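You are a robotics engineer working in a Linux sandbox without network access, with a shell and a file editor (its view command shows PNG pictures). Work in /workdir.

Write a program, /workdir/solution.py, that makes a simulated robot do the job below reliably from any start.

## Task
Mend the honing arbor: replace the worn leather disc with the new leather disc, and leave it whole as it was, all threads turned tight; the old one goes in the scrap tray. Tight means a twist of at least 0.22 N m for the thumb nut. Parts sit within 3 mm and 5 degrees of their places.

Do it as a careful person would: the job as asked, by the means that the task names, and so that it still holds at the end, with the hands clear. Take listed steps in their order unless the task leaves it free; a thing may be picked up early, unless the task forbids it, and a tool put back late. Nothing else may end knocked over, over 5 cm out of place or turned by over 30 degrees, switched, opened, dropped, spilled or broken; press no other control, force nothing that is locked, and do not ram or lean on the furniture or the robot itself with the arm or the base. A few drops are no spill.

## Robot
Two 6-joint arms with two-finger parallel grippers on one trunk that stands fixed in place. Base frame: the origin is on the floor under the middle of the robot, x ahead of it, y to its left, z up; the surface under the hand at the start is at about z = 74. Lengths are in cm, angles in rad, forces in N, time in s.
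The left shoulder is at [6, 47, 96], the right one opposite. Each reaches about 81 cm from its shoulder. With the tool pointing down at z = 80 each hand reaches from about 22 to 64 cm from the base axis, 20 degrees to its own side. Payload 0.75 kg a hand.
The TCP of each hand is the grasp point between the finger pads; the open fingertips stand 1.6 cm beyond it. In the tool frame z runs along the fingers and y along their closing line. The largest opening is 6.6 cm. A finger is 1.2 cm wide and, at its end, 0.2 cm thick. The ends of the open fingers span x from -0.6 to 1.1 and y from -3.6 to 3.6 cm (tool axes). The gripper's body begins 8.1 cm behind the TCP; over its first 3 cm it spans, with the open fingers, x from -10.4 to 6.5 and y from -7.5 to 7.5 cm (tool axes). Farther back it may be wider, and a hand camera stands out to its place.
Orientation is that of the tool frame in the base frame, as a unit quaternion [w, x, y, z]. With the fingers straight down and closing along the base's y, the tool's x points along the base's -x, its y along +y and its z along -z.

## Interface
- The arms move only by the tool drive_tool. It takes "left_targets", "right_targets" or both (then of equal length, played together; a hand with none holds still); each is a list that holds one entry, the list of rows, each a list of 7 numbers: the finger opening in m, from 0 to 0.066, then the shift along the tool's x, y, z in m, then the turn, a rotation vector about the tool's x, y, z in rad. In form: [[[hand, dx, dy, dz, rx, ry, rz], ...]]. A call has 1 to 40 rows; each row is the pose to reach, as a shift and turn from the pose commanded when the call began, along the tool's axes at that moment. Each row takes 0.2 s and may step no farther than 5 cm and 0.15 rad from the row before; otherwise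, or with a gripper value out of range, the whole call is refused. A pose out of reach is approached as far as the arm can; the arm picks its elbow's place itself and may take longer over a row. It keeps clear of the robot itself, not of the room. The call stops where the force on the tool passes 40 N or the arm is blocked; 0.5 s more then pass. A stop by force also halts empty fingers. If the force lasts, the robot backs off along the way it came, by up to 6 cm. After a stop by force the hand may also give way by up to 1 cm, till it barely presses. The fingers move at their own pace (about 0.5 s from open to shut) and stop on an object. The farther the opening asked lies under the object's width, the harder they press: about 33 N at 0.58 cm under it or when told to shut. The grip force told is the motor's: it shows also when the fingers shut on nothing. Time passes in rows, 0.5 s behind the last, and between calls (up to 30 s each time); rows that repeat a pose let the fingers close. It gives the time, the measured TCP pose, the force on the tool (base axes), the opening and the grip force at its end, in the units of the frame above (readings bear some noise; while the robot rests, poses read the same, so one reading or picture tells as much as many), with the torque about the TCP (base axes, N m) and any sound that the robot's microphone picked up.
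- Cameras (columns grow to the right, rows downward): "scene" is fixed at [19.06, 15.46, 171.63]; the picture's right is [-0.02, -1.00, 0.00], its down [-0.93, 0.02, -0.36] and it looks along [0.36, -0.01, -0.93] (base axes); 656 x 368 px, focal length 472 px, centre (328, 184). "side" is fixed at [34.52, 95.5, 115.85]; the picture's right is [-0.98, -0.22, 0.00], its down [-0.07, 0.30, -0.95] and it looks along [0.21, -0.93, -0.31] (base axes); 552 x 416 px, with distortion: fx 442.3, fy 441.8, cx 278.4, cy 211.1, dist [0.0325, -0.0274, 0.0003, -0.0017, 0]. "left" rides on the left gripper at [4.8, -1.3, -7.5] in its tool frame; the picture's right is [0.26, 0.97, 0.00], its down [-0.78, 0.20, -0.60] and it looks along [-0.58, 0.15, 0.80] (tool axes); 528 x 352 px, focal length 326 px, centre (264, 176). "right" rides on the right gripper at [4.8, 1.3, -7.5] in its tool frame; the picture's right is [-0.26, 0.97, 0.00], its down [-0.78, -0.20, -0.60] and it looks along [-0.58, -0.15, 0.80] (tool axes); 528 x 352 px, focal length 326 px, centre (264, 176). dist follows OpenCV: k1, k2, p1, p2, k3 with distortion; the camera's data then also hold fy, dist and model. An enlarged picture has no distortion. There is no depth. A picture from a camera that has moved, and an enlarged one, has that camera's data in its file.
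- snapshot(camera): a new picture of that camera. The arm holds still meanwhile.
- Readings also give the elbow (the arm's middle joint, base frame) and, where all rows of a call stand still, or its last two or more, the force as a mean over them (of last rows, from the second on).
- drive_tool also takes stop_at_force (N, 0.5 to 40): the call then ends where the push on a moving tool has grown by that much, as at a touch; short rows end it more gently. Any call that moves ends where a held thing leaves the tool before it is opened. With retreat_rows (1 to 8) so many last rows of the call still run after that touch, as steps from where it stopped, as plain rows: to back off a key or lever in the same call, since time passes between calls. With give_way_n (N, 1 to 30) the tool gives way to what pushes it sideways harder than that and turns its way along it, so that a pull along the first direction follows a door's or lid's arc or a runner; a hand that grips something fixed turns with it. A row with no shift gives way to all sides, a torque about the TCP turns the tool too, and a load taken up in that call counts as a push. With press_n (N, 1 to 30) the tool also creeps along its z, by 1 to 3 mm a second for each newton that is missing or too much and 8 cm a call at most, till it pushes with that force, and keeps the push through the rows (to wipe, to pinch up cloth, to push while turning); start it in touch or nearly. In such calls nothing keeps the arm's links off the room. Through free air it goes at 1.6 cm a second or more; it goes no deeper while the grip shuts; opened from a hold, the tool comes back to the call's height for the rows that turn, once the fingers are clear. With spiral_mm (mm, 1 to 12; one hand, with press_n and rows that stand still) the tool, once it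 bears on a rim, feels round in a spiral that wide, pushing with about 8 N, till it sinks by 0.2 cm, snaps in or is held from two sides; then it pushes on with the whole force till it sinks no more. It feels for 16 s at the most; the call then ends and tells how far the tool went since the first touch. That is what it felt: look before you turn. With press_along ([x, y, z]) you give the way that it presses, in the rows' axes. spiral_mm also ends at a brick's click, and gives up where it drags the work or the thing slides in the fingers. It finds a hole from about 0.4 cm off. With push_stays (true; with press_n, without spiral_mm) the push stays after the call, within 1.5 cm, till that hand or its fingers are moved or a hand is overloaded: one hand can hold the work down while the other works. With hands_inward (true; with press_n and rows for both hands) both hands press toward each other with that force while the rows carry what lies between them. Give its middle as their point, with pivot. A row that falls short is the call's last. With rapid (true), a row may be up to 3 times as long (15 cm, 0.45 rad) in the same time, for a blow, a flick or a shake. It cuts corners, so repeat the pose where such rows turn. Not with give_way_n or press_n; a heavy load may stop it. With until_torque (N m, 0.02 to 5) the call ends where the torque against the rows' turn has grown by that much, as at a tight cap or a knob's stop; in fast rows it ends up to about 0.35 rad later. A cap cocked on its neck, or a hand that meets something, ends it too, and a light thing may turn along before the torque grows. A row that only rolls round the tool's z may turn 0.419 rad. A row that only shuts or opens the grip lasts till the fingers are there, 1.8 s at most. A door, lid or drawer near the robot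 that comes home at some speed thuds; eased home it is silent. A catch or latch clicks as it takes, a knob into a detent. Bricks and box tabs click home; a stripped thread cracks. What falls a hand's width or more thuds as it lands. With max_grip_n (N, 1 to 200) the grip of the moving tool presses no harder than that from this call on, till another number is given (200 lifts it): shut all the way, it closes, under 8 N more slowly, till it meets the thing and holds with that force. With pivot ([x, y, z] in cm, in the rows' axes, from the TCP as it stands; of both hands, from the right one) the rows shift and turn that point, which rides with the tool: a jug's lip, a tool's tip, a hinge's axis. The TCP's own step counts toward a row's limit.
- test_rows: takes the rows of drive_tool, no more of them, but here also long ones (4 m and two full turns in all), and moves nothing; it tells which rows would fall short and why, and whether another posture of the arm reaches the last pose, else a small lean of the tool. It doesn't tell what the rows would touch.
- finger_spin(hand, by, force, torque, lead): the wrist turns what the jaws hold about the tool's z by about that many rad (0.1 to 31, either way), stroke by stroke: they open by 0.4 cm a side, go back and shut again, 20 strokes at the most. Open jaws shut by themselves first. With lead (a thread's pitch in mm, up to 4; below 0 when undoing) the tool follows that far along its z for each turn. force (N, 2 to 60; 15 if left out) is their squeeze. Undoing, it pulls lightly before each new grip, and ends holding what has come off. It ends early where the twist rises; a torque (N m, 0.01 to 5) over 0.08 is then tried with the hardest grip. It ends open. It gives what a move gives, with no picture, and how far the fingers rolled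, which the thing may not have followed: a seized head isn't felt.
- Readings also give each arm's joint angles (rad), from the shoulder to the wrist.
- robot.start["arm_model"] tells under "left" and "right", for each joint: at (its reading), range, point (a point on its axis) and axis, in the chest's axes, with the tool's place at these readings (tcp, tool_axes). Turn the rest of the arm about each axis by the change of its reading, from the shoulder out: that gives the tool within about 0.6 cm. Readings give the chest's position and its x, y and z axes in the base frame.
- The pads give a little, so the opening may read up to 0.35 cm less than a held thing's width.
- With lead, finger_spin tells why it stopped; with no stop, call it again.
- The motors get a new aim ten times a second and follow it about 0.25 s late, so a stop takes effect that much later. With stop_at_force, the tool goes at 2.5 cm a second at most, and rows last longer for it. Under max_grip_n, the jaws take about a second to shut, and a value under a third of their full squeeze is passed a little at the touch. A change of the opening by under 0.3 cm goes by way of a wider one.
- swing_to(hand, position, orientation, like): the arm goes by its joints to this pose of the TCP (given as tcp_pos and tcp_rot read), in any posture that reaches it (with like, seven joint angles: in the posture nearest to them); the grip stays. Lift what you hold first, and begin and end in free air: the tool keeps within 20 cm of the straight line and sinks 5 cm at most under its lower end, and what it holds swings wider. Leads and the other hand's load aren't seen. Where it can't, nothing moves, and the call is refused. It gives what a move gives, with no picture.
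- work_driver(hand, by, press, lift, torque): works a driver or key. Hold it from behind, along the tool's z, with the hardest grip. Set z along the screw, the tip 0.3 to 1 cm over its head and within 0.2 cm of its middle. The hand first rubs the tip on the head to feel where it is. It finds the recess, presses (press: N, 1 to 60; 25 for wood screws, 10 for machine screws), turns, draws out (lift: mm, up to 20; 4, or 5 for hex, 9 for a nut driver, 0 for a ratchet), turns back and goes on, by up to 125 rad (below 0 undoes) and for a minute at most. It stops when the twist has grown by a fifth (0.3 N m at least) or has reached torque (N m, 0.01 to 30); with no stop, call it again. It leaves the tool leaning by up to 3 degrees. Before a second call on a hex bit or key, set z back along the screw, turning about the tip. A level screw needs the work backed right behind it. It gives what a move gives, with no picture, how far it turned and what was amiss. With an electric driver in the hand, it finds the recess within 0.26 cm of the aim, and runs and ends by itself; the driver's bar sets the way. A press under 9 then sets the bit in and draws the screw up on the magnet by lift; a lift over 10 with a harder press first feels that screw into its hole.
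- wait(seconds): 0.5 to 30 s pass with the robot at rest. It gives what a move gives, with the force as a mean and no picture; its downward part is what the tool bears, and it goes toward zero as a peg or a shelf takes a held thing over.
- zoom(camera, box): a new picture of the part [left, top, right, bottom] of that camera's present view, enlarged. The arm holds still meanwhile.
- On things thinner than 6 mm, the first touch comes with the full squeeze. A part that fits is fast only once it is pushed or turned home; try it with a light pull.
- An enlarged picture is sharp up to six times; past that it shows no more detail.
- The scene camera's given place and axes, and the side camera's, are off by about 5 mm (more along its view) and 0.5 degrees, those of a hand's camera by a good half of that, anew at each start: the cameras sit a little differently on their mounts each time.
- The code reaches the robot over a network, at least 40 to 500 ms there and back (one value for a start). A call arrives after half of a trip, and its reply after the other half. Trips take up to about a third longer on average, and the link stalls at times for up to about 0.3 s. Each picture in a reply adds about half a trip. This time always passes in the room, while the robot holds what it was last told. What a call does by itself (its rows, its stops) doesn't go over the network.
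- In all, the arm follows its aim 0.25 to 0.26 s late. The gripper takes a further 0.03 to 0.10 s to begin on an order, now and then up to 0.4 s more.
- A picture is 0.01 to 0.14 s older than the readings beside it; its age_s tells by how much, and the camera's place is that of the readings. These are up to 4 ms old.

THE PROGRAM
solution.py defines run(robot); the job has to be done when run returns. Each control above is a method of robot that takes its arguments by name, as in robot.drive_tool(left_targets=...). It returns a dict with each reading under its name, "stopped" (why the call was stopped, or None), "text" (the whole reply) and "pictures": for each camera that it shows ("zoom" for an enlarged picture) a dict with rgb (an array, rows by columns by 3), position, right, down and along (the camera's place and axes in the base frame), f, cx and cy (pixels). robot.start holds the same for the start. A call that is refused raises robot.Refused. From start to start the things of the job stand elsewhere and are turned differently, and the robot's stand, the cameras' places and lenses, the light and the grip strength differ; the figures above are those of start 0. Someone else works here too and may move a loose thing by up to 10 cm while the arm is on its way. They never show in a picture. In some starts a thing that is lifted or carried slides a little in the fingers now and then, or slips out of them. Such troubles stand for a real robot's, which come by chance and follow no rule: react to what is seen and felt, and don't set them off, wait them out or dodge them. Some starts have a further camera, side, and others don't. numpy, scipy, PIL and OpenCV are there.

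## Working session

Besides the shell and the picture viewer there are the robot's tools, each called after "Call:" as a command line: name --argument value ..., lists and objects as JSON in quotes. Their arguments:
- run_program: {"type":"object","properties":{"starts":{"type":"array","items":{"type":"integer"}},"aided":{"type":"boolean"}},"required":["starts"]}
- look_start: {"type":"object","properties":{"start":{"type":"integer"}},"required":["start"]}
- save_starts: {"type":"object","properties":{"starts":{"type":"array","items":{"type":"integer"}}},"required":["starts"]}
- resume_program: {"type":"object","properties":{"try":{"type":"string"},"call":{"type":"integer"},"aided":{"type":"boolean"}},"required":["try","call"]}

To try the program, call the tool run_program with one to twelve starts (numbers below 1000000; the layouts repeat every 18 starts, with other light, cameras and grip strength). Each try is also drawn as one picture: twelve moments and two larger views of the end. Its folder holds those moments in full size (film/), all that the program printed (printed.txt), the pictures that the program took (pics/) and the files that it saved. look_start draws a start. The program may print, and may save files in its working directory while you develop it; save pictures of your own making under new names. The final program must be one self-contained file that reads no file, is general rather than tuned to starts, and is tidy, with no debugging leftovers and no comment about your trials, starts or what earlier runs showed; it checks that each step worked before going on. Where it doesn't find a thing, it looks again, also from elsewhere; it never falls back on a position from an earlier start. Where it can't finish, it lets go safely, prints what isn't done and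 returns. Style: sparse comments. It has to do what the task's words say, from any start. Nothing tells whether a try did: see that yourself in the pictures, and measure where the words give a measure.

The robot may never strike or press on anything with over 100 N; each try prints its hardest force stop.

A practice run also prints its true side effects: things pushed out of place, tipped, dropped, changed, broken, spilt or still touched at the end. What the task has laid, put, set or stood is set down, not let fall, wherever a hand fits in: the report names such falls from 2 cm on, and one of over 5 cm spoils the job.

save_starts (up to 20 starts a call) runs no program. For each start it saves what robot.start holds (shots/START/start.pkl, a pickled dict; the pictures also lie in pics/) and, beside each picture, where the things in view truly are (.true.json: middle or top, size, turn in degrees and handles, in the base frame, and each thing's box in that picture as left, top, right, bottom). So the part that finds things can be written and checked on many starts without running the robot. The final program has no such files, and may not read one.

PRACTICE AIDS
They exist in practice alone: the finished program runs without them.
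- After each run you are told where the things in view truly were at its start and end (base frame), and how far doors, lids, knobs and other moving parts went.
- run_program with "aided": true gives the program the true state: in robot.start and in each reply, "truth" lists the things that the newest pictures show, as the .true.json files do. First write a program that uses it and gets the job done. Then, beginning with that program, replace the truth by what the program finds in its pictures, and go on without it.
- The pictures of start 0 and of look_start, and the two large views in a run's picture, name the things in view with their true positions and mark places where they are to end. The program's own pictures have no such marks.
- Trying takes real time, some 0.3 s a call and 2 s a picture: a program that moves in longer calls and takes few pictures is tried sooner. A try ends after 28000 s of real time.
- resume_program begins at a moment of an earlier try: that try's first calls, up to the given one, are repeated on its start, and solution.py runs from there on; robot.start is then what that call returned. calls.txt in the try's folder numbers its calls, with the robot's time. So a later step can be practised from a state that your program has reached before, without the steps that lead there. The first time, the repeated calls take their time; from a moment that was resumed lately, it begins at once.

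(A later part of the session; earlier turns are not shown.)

```bash
cd /workdir && cat src/a_geom.py src/b_*.py
```

```text
"""Replace the worn leather disc of the honing arbor. Lengths are in cm, angles in rad."""
from contextlib import suppress
from copy import copy
from dataclasses import dataclass
from functools import cached_property, partial

import cv2
import numpy as np
from scipy.spatial.transform import Rotation

UP = np.array([0.0, 0.0, 1.0])
DOWN = np.diag([-1.0, 1.0, -1.0])
TABLE = 74.0
TRUNK = 16.0
TABLE_TONE = np.float32([-0.7, -0.21, -0.09])
BOARD_TONE = (-0.6, 0.25), (0.03, 0.25), (0.14, 0.35)
BRASS_TONE = (-2.5, 0.8), (0.05, 1.0), (-3.0, -0.25)
OPEN = 6.6
TIP = np.array([0.25, 0.0, 1.71])
# Corners of the hand in its own frame: fingers, rail, camera, the block behind and, last, the fingertips.
HAND = np.array([[x, side * y, z] for side in (-1, 0, 1) for x, y, z in (
    (2.5, 5, -5), (-2.5, 5, -5), (3, 7.5, -7), (-3, 7.5, -7), (7, 2, -6.5), (-7, 4.5, -10),
    (-11, 4.5, -9), (-12.5, 4.5, -12), (3, 4, -14))] + [[0.25, 3.6, 0], [0.25, -3.6, 0]], float)
SPINDLE_TOP = 14.9
SPINDLE_STEP = 13.3
BORE = 0.52
HUB = 0.6
LOBE = np.pi / 3
THREAD = 0.9
LEAD = 0.15 / (2 * np.pi)
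TIGHT = 0.22


@dataclass(frozen=True)
class Thing:
    """tone bounds its brightness, redness and blueness, as logarithms relative to the table's."""
    name: str
    radius: float
    height: float
    tone: tuple = ()
    seat: float = 0.0
    chamfer: float = 0.12
    core: float = 0.0
    grip: float = 2.3

    @property
    def middle(self):
        return (self.height + HUB * (self is NUT)) / 2

    def spot(self, pose):
        return flat(pose.apply(UP * self.middle)) + UP * TABLE

    def resting(self, p, R):
        """Its pose with these axes on a level surface, its middle over the point p of that."""
        tilt = angle(R[:, 2], UP)
        ends = np.array([self.middle, self.middle - self.height])
        return Pose(p + UP * (max(ends * np.cos(tilt)) + self.radius * np.sin(tilt)) - R[:, 2] * self.middle, R)


ARBOR = Thing("arbor", 7.5, 15.3, ((-1.5, 0.4), (0.4, 1.5), (-0.1, 0.4)))
TRAY = Thing("scrap tray", 10.3, 3.5, ((-1.2, 0.5), (0.03, 0.35), (0.04, 0.4)))
REEDED = Thing("reeded disc", 2.9, 1.8, seat=5.2, chamfer=0.3)
WORN = Thing("worn leather disc", 2.8, 2.0, ((-2.0, -0.15), (-0.3, 0.25), (-0.3, 0.2)), 8.6, core=1.58)
NEW = Thing("new leather disc", 2.8, 2.0, ((-0.9, 0.7), (0.33, 1.0), (-0.8, -0.1)), 8.6, core=1.58)
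FELT = Thing("felt disc", 2.4, 1.8, ((-0.35, 1.2), (0.08, 0.4), (-0.1, 0.2)), 10.6, 0.25, grip=2.25)
FLANGE = Thing("flange", 1.9, 1.1, ((-2.0, 1.0), (0.03, 0.4), (0.0, 0.4)), 12.4, 0.08, grip=2.0)
NUT = Thing("thumb nut", 1.7, 1.8, ((-2.5, -0.3), (0.03, 0.4), (0.0, 0.4)), 13.5, 0.05, core=1.0)


class Trouble(Exception):
    """A step did not work."""


@dataclass
class Pose:
    p: np.ndarray
    R: np.ndarray
    score: float = 0.0

    def __matmul__(self, other):
        return Pose(self.p + self.R @ other.p, self.R @ other.R)

    def inverse(self):
        return Pose(-self.R.T @ self.p, self.R.T)

    def apply(self, points):
        return points @ self.R.T + self.p

    def shifted(self, by):
        return Pose(self.p + by, self.R)

    @property
    def axis(self):
        return self.R[:, 2]


def upright(p, yaw=0.0):
    return Pose(np.array(p, float), rotation(UP * yaw))


def righted(pose, height=SPINDLE_TOP):
    """The pose set upright about the point at that height on its axis."""
    return Pose(pose.apply(UP * height) - UP * height, rotation(UP * heading(pose.R[:, 0])), pose.score)


def is_tipped(pose):
    return pose.axis[2] < 0.6


def norm(v):
    return np.linalg.norm(v, axis=-1)


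def unit(v):
    return v / np.maximum(norm(v), 1e-9)[..., None]


def rotation(vector):
    return cv2.Rodrigues(np.array(vector, float))[0]


def rotation_vector(R):
    w = np.array([R[2, 1] - R[1, 2], R[0, 2] - R[2, 0], R[1, 0] - R[0, 1]]) / 2
    return unit(w) * np.arctan2(norm(w), (np.trace(R) - 1) / 2)


def angle(a, b):
    return np.arctan2(norm(np.cross(a, b)), a @ b)


def aligning(a, b):
    """The least rotation that takes direction a to direction b."""
    return rotation(unit(np.cross(a, b)) * angle(a, b))


def flat(v):
    return v * np.array([1.0, 1.0, 0.0])


def heading(v):
    return np.arctan2(v[1], v[0])


def wrap(a, period=2 * np.pi):
    return (a + period / 2) % period - period / 2


def circle(n):
    a = np.linspace(0, 2 * np.pi, n, endpoint=False)
    return np.c_[np.cos(a), np.sin(a), np.zeros(n)]


# ---- Outlines. A model maps the eye's place to the visible edge points and their tangents.

def ring(radius, z, n, eye=None, side=0):
    out = circle(n)
    if side:
        out = out[side * (out @ eye - radius) > 0]
    return out * radius + UP * z, np.cross(UP, out)


def lobes(z, eye, side, span):
    a = (np.arange(6)[:, None] * LOBE + np.linspace(-span, span, 11) * LOBE).ravel()

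    def at(a):
        r = 1.455 + 0.31 * np.abs(np.cos(3 * a))
        return np.c_[r * np.cos(a), r * np.sin(a), np.full(len(a), z)]

    points, tangents = at(a), unit(at(a + 1e-3) - at(a))
    facing = side * np.sum((eye - points) * np.cross(tangents, UP), axis=1) > 0
    facing &= side * (unit(points * [1, 1, 0]) @ unit(eye * [1, 1, 0])) > -0.1
    return points[facing], tangents[facing]


def unhidden(edges, eye, cylinders):
    points, tangents = (np.concatenate(a) for a in zip(*edges))
    rays, seen = eye - points, np.ones(len(points), bool)
    nearest = -np.sum(points[:, :2] * rays[:, :2], axis=1) / np.sum(rays[:, :2] ** 2, axis=1)
    for radius, low, high in cylinders:
        enter = np.maximum((low - points[:, 2]) / rays[:, 2], 0)
        leave = (high - points[:, 2]) / rays[:, 2]
        closest = points + np.clip(nearest, enter, leave)[:, None] * rays
        seen &= (leave <= enter) | (norm(closest[:, :2]) > radius - 0.02)
    return points[seen], tangents[seen]


def flanks(radius, low, high, eye):
    turn = np.arccos(radius / norm(flat(eye)))
    points = [rotation(UP * side * turn) @ unit(flat(eye)) * radius + UP * z
              for side in (-1, 1) for z in np.linspace(low, high, 8)[1:-1]]
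    return np.array(points), np.tile(UP, (len(points), 1))


def part_edges(part, eye, z=0.0):
    radius, top = part.radius - 0.025, z + part.height
    low, high = z + (HUB if part is NUT else part.chamfer), top - part.chamfer
    slope = (eye[2] - np.clip(eye[2], low, high)) / max(norm(flat(eye)) - radius, 0.1)
    edge_on = abs(slope) < 0.7
    edges = [flanks(radius, low, high, eye)] if edge_on else []
    for end, rim, facing in ((top, high, slope), (z, low, -slope)):
        if facing > 0.2:
            edges.append(ring(BORE, end, 24))
        if part is NUT:
            edges.append(lobes(rim, eye, -1, 0.42) if facing > 0 else lobes(rim, eye, 1, 0.3))
            if end == z and facing > -0.4:
                edges.append(ring(part.core, end, 40, eye, int(facing <= 0.2)))
        elif part is FLANGE:
            if facing > 0 or edge_on:
                edges.append(ring(radius, rim, 80, eye, int(facing <= 0)))
        else:
            edges.append(ring(radius, rim, 80, eye, -1 if facing > 0 else 1))
            if part.core and facing > 0.2:
                edges.append(ring(part.core, end, 40))
    return edges


def part_model(part):
    return lambda eye: unhidden(part_edges(part, eye), eye, [])


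def arbor_model(stack, rise):
    """rise: how far the top part stands above its seat."""
    def model(eye):
        edges = [ring(ARBOR.radius - 0.05, 1.4, 140, eye, -1), ring(ARBOR.radius, 0.15, 140, eye, 1)]
        solids = [(REEDED.radius, REEDED.seat, REEDED.seat + REEDED.height), (0.5, 0, SPINDLE_TOP)]
        for part in stack:
            z = part.seat + rise * (part is stack[-1])
            edges += part_edges(part, eye, z)
            solids.append((part.radius, z, z + part.height - part.chamfer))
        if not stack:
            edges += part_edges(REEDED, eye, REEDED.seat)[1:] + [ring(1.2, WORN.seat - 0.05, 40, eye, -1)]
        if solids[-1][2] <= SPINDLE_TOP:
            edges.append(ring(0.39, SPINDLE_TOP, 24))
        return unhidden(edges, eye, solids)
    return model


def finger_lines(width, side):
    """Start, direction and length of the three edges that outline a fingertip."""
    flip, y = np.array([1, side, 1]), width / 2 + 0.02
    return [(flip * [-0.267, y, TIP[2]], flip * [-0.245, 0.05, -1], 2.3),
            (flip * [-0.267, y, TIP[2]], flip * [1.0, 0, 0], 1.04),
            (flip * [0.77, y + 0.08, TIP[2]], flip * [0.245, 0.32, -1], 2.0)]


def finger_model(width):
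    edges = [(start + np.linspace(0.15, length - 0.15, 12)[:, None] * way, np.tile(way, (12, 1)))
             for side in (-1, 1) for start, way, length in finger_lines(width, side)]
    return lambda eye: unhidden(edges, eye, [])


def tray_model(eye):
    """The rim, and the foot of the far walls."""
    edges = []
    for out, half, length in zip(circle(4), (8.0, 6.5) * 2, (5.0, 6.5) * 2):
        along = np.cross(UP, out)
        for inset, z, n in [(0.1, TRAY.height, 20)] + [(0.5, 0.6, 10)] * int(eye @ out < 0):
            middle = out * (half - inset) + UP * z
            edges.append((middle + np.linspace(-length, length, n)[:, None] * along, np.tile(along, (n, 1))))
    return unhidden(edges, eye, [])


def colours(thing, pose, eye):
    """Points that show a thing's colours, each set with the bounds of its tone."""
    if not is_tipped(pose):
        special = {ARBOR: (6.0, 1.8), TRAY: ([6.0, 4.8, 0], 3.0), NUT: (0.8, NUT.height)}
        radius, z = special.get(thing, (0.8 * thing.radius, thing.height))
        return [(circle(32) * radius + UP * z, thing.tone)]
    patches = [(ring(0.85 * thing.radius, thing.middle, 32, eye, 1)[0], thing.tone)]
    if thing is NUT and eye[2] < 0.2 * norm(eye):
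        patches.append((ring(0.8, 0.15, 24, eye, 1)[0], BRASS_TONE))
    return patches


def attitudes(thing, fallen):
    """The ways in which a thing may lie: as it is set down, or else after a fall."""
    if not fallen:
        return [rotation(UP * yaw) for yaw in (np.arange(0, np.pi, 0.13) if thing is TRAY else [0])]
    if thing in (ARBOR, TRAY):
        return []
    leaning, on_edge = [rotation(way * 0.5) for way in circle(8)], [rotation(way * np.pi / 2) for way in circle(20)]
    return leaning + (on_edge + [DOWN] if thing is NUT else on_edge[:10])
```

```bash
cd /workdir && cat src/c_view.py src/d_arm.py
```

```text
# ---- Pictures

class View:
    MARGIN = 70

    def __init__(self, picture):
        u, _, v = np.linalg.svd(np.column_stack([picture[k] for k in ("right", "down", "along")]))
        self.camera = Pose(np.array(picture["position"], float), u @ v)
        self.tool = None
        self.f, self.centre = picture["f"], np.array([picture["cx"], picture["cy"]]) - 0.5
        self.rgb = np.asarray(picture["rgb"], np.float32) / 255
        lab = cv2.cvtColor(self.rgb, cv2.COLOR_RGB2Lab) * np.float32([1, 1.5, 1.5])
        self.lab = cv2.GaussianBlur(lab, (0, 0), 0.8)
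        self.size = np.array(lab.shape[1::-1])
        self.clear = np.zeros(lab.shape[:2], np.uint8)
        self.clear[3:-3, 3:-3] = 1

    def pixels(self, points):
        local = (points - self.camera.p) @ self.camera.R
        return local[..., :2] / np.maximum(local[..., 2:], 0.1) * self.f + self.centre

    def cells(self, uv):
        uv = np.clip(np.round(uv), 0, self.size - 1).astype(int)
        return uv[..., 1], uv[..., 0]

    def shows(self, uv):
        return self.clear[self.cells(uv)] > 0

    def cover(self, points):
        """Leave out the part of the picture behind the hull of these points."""
        hull = cv2.convexHull(np.round(self.pixels(points)).astype(np.int32))
        cv2.fillConvexPoly(self.clear, hull, 0)
        cv2.polylines(self.clear, [hull], True, 0, 7)

    @cached_property
    def tones(self):
        red, green, blue = np.log(cv2.GaussianBlur(self.rgb, (0, 0), 1.2) + 0.02).transpose(2, 0, 1)
        tones = np.dstack([green, red - green, blue - green]) - TABLE_TONE
        for _ in range(2):
            sample = tones[::4, ::4][is_table(tones[::4, ::4])]
            tones -= np.median(sample, axis=0) if len(sample) > 50 else 0
        return tones

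    def bare(self, points):
        """Whether the empty table is seen at or behind these points."""
        uv = self.pixels(points)
        return self.shows(uv) & is_table(self.tones[self.cells(uv)])

    def looks_flat(self, points):
        """Whether the table or a blue-grey board is seen behind these points, so that nothing stands there."""
        uv = self.pixels(points)
        return self.bare(points) | self.shows(uv) & within(self.tones[self.cells(uv)], BOARD_TONE)

    def tones_at(self, points):
        uv = self.pixels(points)
        return self.tones[self.cells(uv[self.shows(uv)])]

    def tone_fits(self, thing, pose):
        patches = colours(thing, pose, pose.inverse().apply(self.camera.p))
        samples = [within(self.tones_at(pose.apply(points)), tone) for points, tone in patches]
        return all(len(sample) >= 4 and sample.mean() >= 0.5 for sample in samples)

    def lies_free(self, thing, pose):
        """Tells a thing from a drawing or a larger patch of its colour, by what is round it."""
        axes = self.camera.R if is_tipped(pose) else np.eye(3)
        tones = self.tones_at(pose.apply(UP * thing.middle * is_tipped(pose)) + circle(24) @ axes.T * (thing.radius + 1.5))
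        if len(tones) < 8:
            return False
        if thing is TRAY:
            return is_table(tones).mean() > 0.6
        ground = is_table(tones) | within(tones, BOARD_TONE) | within(tones, ARBOR.tone)
        return ground.mean() > 0.6 or (thing in (ARBOR, NEW) and not is_tipped(pose) and np.median(tones[:, 0]) < 0.25)

    @cached_property
    def edges(self):
        """Edge strength from 0 to 1, for eight directions of the edge's normal."""
        gx, gy = (cv2.Sobel(self.lab, cv2.CV_32F, i, 1 - i, scale=1 / 8) for i in (1, 0))
        xx, xy, yy = (np.einsum("ijk,ijk->ij", a, b) for a, b in ((gx, gx), (gx, gy), (gy, gy)))
        maps = []
        for c, s, _ in circle(16)[:8].tolist():
            across = np.abs(c * c * xx + 2 * c * s * xy + s * s * yy)
            strength = np.clip((np.sqrt(across) - 1.5 * np.sqrt(np.abs(xx + yy - across))) / 3, 0, 1)
            strength = cv2.GaussianBlur(cv2.dilate(strength, np.ones((3, 3))), (0, 0), 1.5)
            maps.append(np.pad(np.where(self.clear, strength, np.float32(0.2)), self.MARGIN, constant_values=0.2))
        return maps

    def outline(self, model, pose):
        points, tangents = model(pose.inverse().apply(self.camera.p))
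        uv = self.pixels(pose.apply(points))
        along = unit(self.pixels(pose.apply(points + 0.01 * tangents)) - uv)
        return points, uv, along[:, ::-1] * [1, -1]

    def slide(self, model, pose, reach):
        """Shift the pose at its height, by up to about reach, to where its outline fits best."""
        points, uv, normals = self.outline(model, pose)
        sight = pose.apply(points).mean(axis=0) - self.camera.p
        depth = sight @ self.camera.axis
        r = int(np.clip(reach * self.f / max(depth, 1), 2, self.MARGIN))
        total = np.zeros((2 * r + 1, 2 * r + 1), np.float32)
        inside = np.all((uv >= 0) & (uv < self.size), axis=1)
        bins = np.round(np.arctan2(normals[inside, 1], normals[inside, 0]) * 8 / np.pi).astype(int) % 8
        for k, row, col in zip(bins, *np.add(self.cells(uv[inside]), self.MARGIN)):
            total += self.edges[k][row - r:row + r + 1, col - r:col + r + 1]
        shift = np.array(np.unravel_index(total.argmax(), total.shape))[::-1] - r
        ray = sight + self.camera.R[:, :2] @ shift * depth / self.f
        return Pose(pose.p + ray * sight[2] / ray[2] - sight, pose.R, total.max() / len(uv))

    def nearest_edges(self, uv, normals, reach):
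        steps = np.arange(-reach - 1, reach + 1.1, 0.5)
        at = (uv[:, None] + steps[:, None] * normals[:, None]).astype(np.float32)
        profile = cv2.remap(self.lab, at[..., 0], at[..., 1], cv2.INTER_CUBIC, borderMode=cv2.BORDER_REPLICATE)
        slope = norm(profile[:, 2:] - profile[:, :-2])
        a, b, c, steps = slope[:, :-2], slope[:, 1:-1], slope[:, 2:], steps[2:-2]
        merit = np.where((b >= a) & (b > c), np.sqrt(b) * np.exp(-(steps / reach) ** 2), 0)
        peak = np.arange(len(uv)), merit.argmax(axis=1)
        a, b, c, found = a[peak], b[peak], c[peak], merit[peak] > 0
        offset = np.where(found, steps[peak[1]] + 0.25 * (a - c) / np.minimum(a - 2 * b + c, -1e-6), 0)
        return uv + offset[:, None] * normals, found * np.clip((b - 0.7) / 2, 0, 1)

    def fit(self, model, guess, spread, reaches=(14, 10, 6, 4, 3, 2), in_sight=0.5):
        """Pull the outline onto the picture's edges. spread: how far the guess may be off, in shift and turn."""
        spread, x = np.array(spread, float), np.zeros(6)

        def posed(x):
            return Pose(guess.p + x[:3], rotation(x[3:]) @ guess.R)

        def misfit(x):
            return np.sum((self.pixels(posed(x).apply(points)) - goals) * normals, axis=1)

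        for reach in reaches:
            outline = self.outline(model, posed(x))
            points, uv, normals = (a[self.shows(outline[1])] for a in outline)
            if len(points) < 0.3 * len(outline[0]):
                return Pose(guess.p, guess.R)
            goals, contrast = self.nearest_edges(uv, normals, reach)
            for _ in range(3):
                error = misfit(x)
                jacobian = np.column_stack([(misfit(x + 1e-4 * e) - error) / 1e-4 for e in np.eye(6)])
                weighted = jacobian.T * contrast / (1 + (error / (0.3 * reach)) ** 2) ** 2 / (0.5 * reach) ** 2
                x -= np.linalg.solve(weighted @ jacobian + np.diag(spread ** -2), weighted @ error + x / spread ** 2)
        result = posed(x)
        matched = np.sum(np.minimum(3 * contrast, 1) * (np.abs(misfit(x)) < 1.2))
        result.score = matched / max(len(points), in_sight * len(outline[0]))
        return result

    def evidence(self, model, fit):
        """Compares the fits of different models: the more of an outline is found, the more it counts."""
        return (fit.score - 0.6) * self.shows(self.outline(model, fit)[1]).sum() if fit else -np.inf

    def locate(self, thing, model, guess, shift, tilt):
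        """The thing's pose near a guess, or None."""
        period = LOBE if thing in (NUT, ARBOR) else 0
        starts = [Pose(guess.p, guess.R @ rotation(UP * turn)) for turn in np.unique(np.arange(3) * period / 3)]
        if tilt > 0.2:
            starts += [Pose(start.p, rotation(way * tilt) @ start.R) for start in starts for way in circle(4)]
        spread = [*np.ones(3) * shift, tilt, tilt, 0.2]
        fits = [self.fit(model, self.slide(model, start, 1.5 * spread[0]), spread) for start in starts]
        known = thing is ARBOR or 0.1 < spread[0] < 1
        return best(fit for fit in fits if fit.score > 0.5 and (known or self.tone_fits(thing, fit)))

    def recognise(self, part, guess, plausible):
        """A loose part's pose near a guess, whichever way it lies, or None."""
        model = part_model(part)
        seen = self.locate(part, model, guess, 2, 0.25)
        if not seen or seen.score < 0.88:
            guesses = [part.resting(part.spot(guess), R) for fallen in (False, True) for R in attitudes(part, fallen)]
            fits = [self.locate(part, model, guess, [2, 2, 0.5], 0.2) for guess in guesses]
            seen = best([seen] + [fit for fit in fits if fit and self.lies_free(part, fit) and plausible(fit)])
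        return seen if seen and seen.score > 0.62 else None

    def search(self, thing, model, plausible, fallen=False):
        """The thing's pose anywhere on the table, or None."""
        def likely(pose):
            shows_face = abs(pose.axis @ unit(self.camera.p - pose.p)) > 0.3
            return shows_face and self.tone_fits(thing, pose) and self.lies_free(thing, pose) and plausible(pose)

        spots, around = table_grid(5.0), np.vstack([circle(16) * r for r in (1, 2.2, 3.5, thing.radius)]) + UP * 1.5
        guesses, fits = [], []
        for spot in spots[self.shows(self.pixels(spots))]:
            if within(self.tones_at(spot + around), thing.tone).sum() > 1:
                guesses += filter(likely, (self.slide(model, thing.resting(spot, R), 3.5) for R in attitudes(thing, fallen)))
        for guess in sorted(guesses, key=lambda pose: -pose.score)[:12]:
            tilt = 0.06 if thing.radius > 5 else 0.2
            fits.append(self.fit(model, self.slide(model, guess, 1), [2, 2, 1, tilt, tilt, 0.2], (8, 6, 4, 3, 2), 1))
        seen = best(fit for fit in fits if fit.score > 0.72 + 0.06 * fallen and likely(fit)
                    and abs(fit.p[2] - thing.resting(UP * TABLE, fit.R).p[2]) < 3.5)
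        if fallen:
            return seen
        if not seen or seen.score < 0.9:
            seen = best([seen, self.search(thing, model, plausible, True)])
        return righted(seen, thing.height) if seen and seen.axis[2] > 0.93 else seen


def within(tones, bounds):
    low, high = np.array(bounds).T
    return np.all((tones > low) & (tones < high), axis=-1)


def is_table(tones):
    return (np.abs(tones[..., 0] + 0.1) < 0.6) & (norm(tones[..., 1:]) < 0.14)


def table_grid(step):
    return np.array([[x, y, TABLE] for x in np.arange(20, 80, step) for y in np.arange(-70, 70, step)])


def best(poses):
    return max(filter(None, poses), key=lambda pose: pose.score, default=None)


# ---- Arms

class Arm:
    JOINTS = [0, 1, 3, 4, 5, 6]
    STRETCH = 59.6
    SLACK = np.array([0.5, 1.5, 1.0, 0.7, 0.7, 2.0]) / 1000
    # A joint comes to rest behind its aim, by about this much going down and going up.
    LAGS = np.array([[-2, -40, -13, -2.5, -3, -4], [2, -5, 0, 2.5, 4, 4]]) / 1000

    def __init__(self, robot, name):
        self.robot, self.name, self.side = robot, name, 1 if name == "left" else -1
        start = robot.start
        model = start["arm_model"][name]
        self.zero, self.limits, self.axes, self.points = (
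            np.array(model[key])[self.JOINTS] for key in ("at", "range", "axis", "point"))
        self.points += start["chest position"]
        self.axes = unit(self.axes)
        self.shoulder = self.points[1]
        u, _, v = np.linalg.svd(np.array(model["tool_axes"]).T)
        self.home = Pose(np.array(start[name + "_tcp_pos"]), u @ v)
        self.hand_length = norm(self.points[4] - self.home.p)
        self.roll_sense = np.sign(self.axes[5] @ self.home.axis)
        self.skew, self.levelled = np.eye(3), False
        self.opening, self.part, self.hold = OPEN, None, None
        self.take_in(start)
        self.lags = self.LAGS.copy()
        self.aim, self.astray = self.resting_aim(self.q), True

        self.given_mount = Pose(np.array([4.82, -1.275 * self.side, -7.49]), rotation(UP * -0.2588 * self.side)
                                @ rotation([0, -0.6394, 0]) @ rotation(UP * np.pi / 2))
        self.mount = Pose(self.given_mount.p, self.given_mount.R)
        self.camera_bias = self.home.p - (View(start["pictures"][name]).camera @ self.given_mount.inverse()).p

    def take_in(self, reply):
        self.position = np.array(reply[self.name + "_tcp_pos"])
        self.elbow = np.array(reply[self.name + "_elbow"])
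        self.width = reply[self.name + "_gripper_width"]
        self.moment = np.array(reply[self.name + "_moment"])
        q = np.array(reply[self.name + "_joint angles"])[self.JOINTS]
        pose, jacobian = self.forward(q)
        j = jacobian[:3]
        self.q = q + j.T @ np.linalg.solve(j @ j.T + 10 * np.eye(3), self.position - pose.p)

    def forward(self, q):
        link, axes, points = upright([0, 0, 0]), [], []
        for axis, point, turn in zip(self.axes, self.points, q - self.zero):
            axes.append(link.R @ axis)
            points.append(link.apply(point))
            R = rotation(axis * turn)
            link = link @ Pose(point - R @ point, R)
        tool = link @ self.home
        return tool, np.vstack([np.cross(axes, tool.p - np.array(points)).T, np.array(axes).T])

    def joints_for(self, pose, q):
        R = self.skew_at(pose.p).T @ pose.R
        for _ in range(30):
            now, jacobian = self.forward(q)
            error = np.r_[pose.p - now.p, rotation_vector(R @ now.R.T)]
            if norm(error) < 1e-4:
                break
            step = np.linalg.lstsq(jacobian, error, rcond=1e-6)[0]
            q = q + step * min(1, 0.3 / np.abs(step).max())
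            q[2] = max(q[2], 0.27)
        if norm(error[:3]) > 1 or np.any(q < self.limits[:, 0]) or np.any(q > self.limits[:, 1]):
            raise Trouble(f"a pose is out of the {self.name} arm's reach")
        return q

    def skew_at(self, p):
        """Turns the tool's axes as they are read into the true ones."""
        swivel = rotation(UP * heading(p - self.shoulder))
        return swivel @ self.skew @ swivel.T

    def level(self, view, seen):
        """Correct the skew by a thing that stands upright; gives its corrected pose."""
        turn, swivel = aligning(seen.axis, UP), rotation(UP * heading(view.tool.p - self.shoulder))
        self.skew, self.levelled = swivel.T @ turn @ swivel @ self.skew, True
        return Pose(view.tool.p + turn @ (seen.p - view.tool.p), turn @ seen.R)

    @property
    def pose(self):
        return Pose(self.position, self.skew_at(self.position) @ self.forward(self.q)[0].R)

    @property
    def held(self):
        return self.pose @ self.hold

    @property
    def roll(self):
        return self.roll_sense * self.q[5]

    @property
    def twist(self):
        return -self.moment @ self.forward(self.q)[0].axis

    def outward(self, p):
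        return unit(flat(p - self.shoulder))

    def yaw(self, pose):
        """The hand's heading, counted so that no turn between two of them passes the wrist's end stop."""
        bearing = heading(pose.p - self.shoulder)
        return bearing + wrap(heading(np.cross(pose.R[:, 1], UP)) - bearing)

    def spare_reach(self, pose):
        wrist = pose.p - self.hand_length * (self.skew_at(pose.p).T @ pose.axis)
        return self.STRETCH - norm(wrist - self.shoulder)

    def over(self, p, lean=0.0, yaw=0.0, axis=UP):
        """The tool pointing down an axis, its camera toward the shoulder, leaning about the closing line."""
        R = aligning(UP, axis) @ rotation(UP * (heading(p - self.shoulder) + yaw))
        return Pose(np.array(p, float), R @ rotation([0, -lean, 0]) @ DOWN)

    def within_reach(self, pose, spare=0.0):
        for _ in range(8):
            lean = np.clip((spare - self.spare_reach(pose)) / self.hand_length, 0, 0.12)
            pose = Pose(pose.p, rotation(np.cross(self.outward(pose.p), UP) * lean) @ pose.R)
        return pose

    def drive(self, rows, aim, **options):
        """Rows are opening, shift and turn; aim is where they end, in joint angles."""
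        rows = [[float(x) for x in (*np.array(row[:4]) / 100, *row[4:])] for row in rows]
        reply = self.robot.drive_tool(**{self.name + "_targets": [rows]}, **options)
        self.take_in(reply)
        self.aim = self.q if reply["stopped"] else aim
        self.astray |= bool(reply["stopped"]) or "out of reach" in reply["text"]
        return reply["stopped"]

    def follow(self, aims):
        path = [self.aim]
        for aim in aims:
            step = self.forward(path[-1])[0].inverse() @ self.forward(aim)[0]
            n = int(max(norm(step.p) / 4.7, norm(rotation_vector(step.R)) / 0.14)) + 1
            path += list(np.linspace(path[-1], aim, n + 1)[1:])
        for first in range(1, len(path), 40):
            batch, origin = path[first:first + 40], self.forward(self.aim)[0].inverse()
            steps = [origin @ self.forward(aim)[0] for aim in batch]
            stopped = self.drive([[self.opening, *step.p, *rotation_vector(step.R)] for step in steps], batch[-1])
            if stopped:
                raise Trouble(f"the {self.name} arm {stopped}")

    def load(self, q):
        """The shoulder's lag grows with the arm's outreach."""
        return np.array([1, 0.35 + 0.65 * (np.sin(q[1] + 0.2) + np.sin(q[1] + q[2])) / 1.7, 1, 1, 1, 1])

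    def leading_aim(self, q, way):
        return q + np.where(way > 0, self.lags[1], self.lags[0]) * self.load(q)

    def resting_aim(self, q):
        return q + self.lags.mean(axis=0) * self.load(q)

    def swing(self, aim):
        """Rows count from the commanded pose, which only a swing makes exactly known."""
        pose = self.forward(aim)[0]
        x, y, z, w = Rotation.from_matrix(pose.R).as_quat().tolist()
        with suppress(self.robot.Refused):
            self.take_in(self.robot.swing_to(hand=self.name, position=pose.p.tolist(), orientation=[w, x, y, z],
                                             like=np.insert(aim, 2, 0).tolist()))
            self.aim, self.astray = aim, False

    def regain_aim(self):
        if self.astray:
            self.swing(self.resting_aim(self.q))

    def move(self, *poses, speed=20.0):
        """Go through the poses in straight lines, leading each joint by its lag."""
        self.regain_aim()
        path, last = [], self.pose
        for pose in poses:
            spin = UP * (self.yaw(pose) - self.yaw(last))
            turn = rotation_vector(rotation(-spin) @ pose.R @ last.R.T)
            n = int(max(norm(pose.p - last.p) / (0.2 * speed), norm(turn + spin) / 0.11)) + 1
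            shares = np.arange(1, n + 1) / n
            if pose is poses[-1] and speed > 4:
                shares = np.r_[shares[:-1], 1 - 0.4 / n, 1 - 0.1 / n, 1]
            path += [Pose(last.p + (pose.p - last.p) * s, rotation(spin * s) @ rotation(turn * s) @ last.R) for s in shares]
            last = pose
        q, reached, aims, way = self.q, self.q, [], np.zeros(6)
        for pose in path:
            q = self.joints_for(self.within_reach(pose), q)
            moves = np.abs(q - reached) > np.where((q - reached) * way > 0, 0, self.SLACK)
            way, reached = np.where(moves, np.sign(q - reached), way), np.where(moves, q, reached)
            aims.append(np.where(way, self.leading_aim(reached, way), self.resting_aim(reached)))
        self.follow(aims + aims[-1:] * 2 + [self.resting_aim(q)])

    def nudge(self, step, free=True):
        """Turn single joints a little; friction holds the others."""
        self.regain_aim()
        goal, moves = self.q + step, np.abs(step) > self.SLACK
        lead = np.where(moves, self.leading_aim(goal, step), self.aim)
        ramp = [lead - moves * step * s for s in np.linspace(1, 0, int(np.abs(step).max() / 0.008) + 2)[1:]]
        self.follow(ramp + [lead] * 2 + [np.where(moves, self.resting_aim(goal), self.aim)])
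        for i in np.flatnonzero(moves & free):
            self.lags[int(step[i] > 0), i] += 0.6 * np.clip(goal[i] - self.q[i], -0.008, 0.008)
        leeway = np.array([0, 0.015, 0, 0.006, 0.006, 0])
        self.lags = np.clip(self.lags, self.LAGS - leeway, self.LAGS + leeway)

    def leverage(self, point):
        """How each joint shifts a point that rides with the tool."""
        jacobian = self.forward(self.q)[1]
        return jacobian[:3] + np.cross(jacobian[3:].T, self.pose.R @ point).T

    def trim(self, goal, point=TIP, across=0.08, height=0.15):
        """Bring a point of the tool to the goal, by shoulder and wrist alone if it is near."""
        R = self.pose.R
        for _ in range(8):
            error = goal - self.pose.apply(point)
            wrong = np.array([abs(error[2]) > height] + [norm(error[:2]) > across] * 2)
            if not wrong.any():
                return
            if norm(error[:2]) > 0.6 or abs(error[2]) > 1.2:
                self.move(Pose(goal - R @ point, R), speed=3)
                continue
            joints, step = np.array([1, 3, 4])[wrong], np.zeros(6)
            step[joints] = np.linalg.lstsq(self.leverage(point)[:, joints], error, rcond=None)[0]
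            self.nudge(step)
        if norm(goal - self.pose.apply(point)) > 0.7:
            self.astray, self.lags = True, self.LAGS.copy()
            raise Trouble(f"the {self.name} hand does not get to its place")

    def rise(self, by, free=True):
        self.nudge(np.eye(6)[1] * by / self.leverage(TIP)[2, 1], free)

    def wiggle(self, shift):
        step = np.zeros(6)
        step[3:5] = np.linalg.solve(self.leverage(TIP)[:2, 3:5], shift[:2])
        self.follow([self.aim + step * np.sin(phase) for phase in np.linspace(0, 2 * np.pi, 13)[1:]])

    def roll_to(self, angle, step=0.41, opening=None, **options):
        by = angle - self.roll_sense * self.aim[5]
        turns = np.linspace(0, by, min(int(abs(by) / step), 37) + 2)
        if opening is None:
            turns = turns[1:]
        else:
            self.opening = opening
        rows = [[self.opening, 0, 0, 0, 0, 0, turn] for turn in turns]
        return self.drive(rows, np.r_[self.aim[:5], self.roll_sense * angle], **options)

    def grip(self, opening, **options):
        self.opening = min(opening, OPEN)
        self.drive([[self.opening] + [0.0] * 6] * 2, self.aim, **options)

    def view(self):
        """A picture of the hand's camera, placed where the camera truly is."""
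        view = View(self.robot.snapshot(camera=self.name)["pictures"][self.name])
        tool = (view.camera @ self.given_mount.inverse()).shifted(self.camera_bias)
        view.tool = Pose(tool.p, self.skew_at(tool.p) @ tool.R)
        if self.mount.score < 0.95 and self.width > OPEN - 0.2:
            self.find_mount(view)
        view.camera = view.tool @ self.mount
        for side in (-1, 1):
            lines = finger_lines(self.width, side)[::2]
            view.cover(view.tool.apply(np.array([start + s * way for start, way, _ in lines for s in (0, 7)])))
        if self.part:
            self.check_hold(view)
        return view

    def leave_out_of(self, view):
        ball, wrist = 6 * np.vstack([circle(8), UP, -UP]), self.pose.apply(-UP * self.hand_length)
        view.cover(np.vstack([self.shoulder + ball, self.elbow + ball]))
        view.cover(np.vstack([wrist + ball, self.elbow + 1.5 * ball]))
        view.cover(np.vstack([wrist + ball, self.pose.apply(HAND), self.pose.apply(TIP)]))

    def find_mount(self, view):
        view, fingers = copy(view), finger_model(self.width)
        view.camera = self.given_mount
        guess = view.slide(fingers, upright([0, 0, 0]), 1.0)
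        seen = view.fit(fingers, guess, [0.4] * 3 + [0.005] * 3, (16, 12, 8, 5, 3, 2))
        if seen.score > max(self.mount.score, 0.7):
            self.mount = seen.inverse() @ self.given_mount
            self.mount.score = seen.score

    def grips(self, part):
        return self.opening == 0 and -0.7 < self.width - 2 * part.radius < 0.12

    def check_hold(self, view):
        """Measure how the held part sits in the fingers, and leave it out of the view."""
        part, model, guess = self.part, part_model(self.part), view.tool @ self.hold
        if self.width < 0.5:
            raise Trouble(f"the {part.name} has left the fingers")
        seen = view.locate(part, model, guess, 0.2, 0.06)
        if seen is None or seen.score < 0.75:
            seen = best([seen, view.locate(part, model, guess, 0.7, 0.25)])
        if seen:
            self.hold = view.tool.inverse() @ seen
        self.hold.score = seen.score if seen else 0
        view.cover((view.tool @ self.hold).apply(np.vstack([circle(24) * part.radius + UP * z for z in (0, part.height)])))
```

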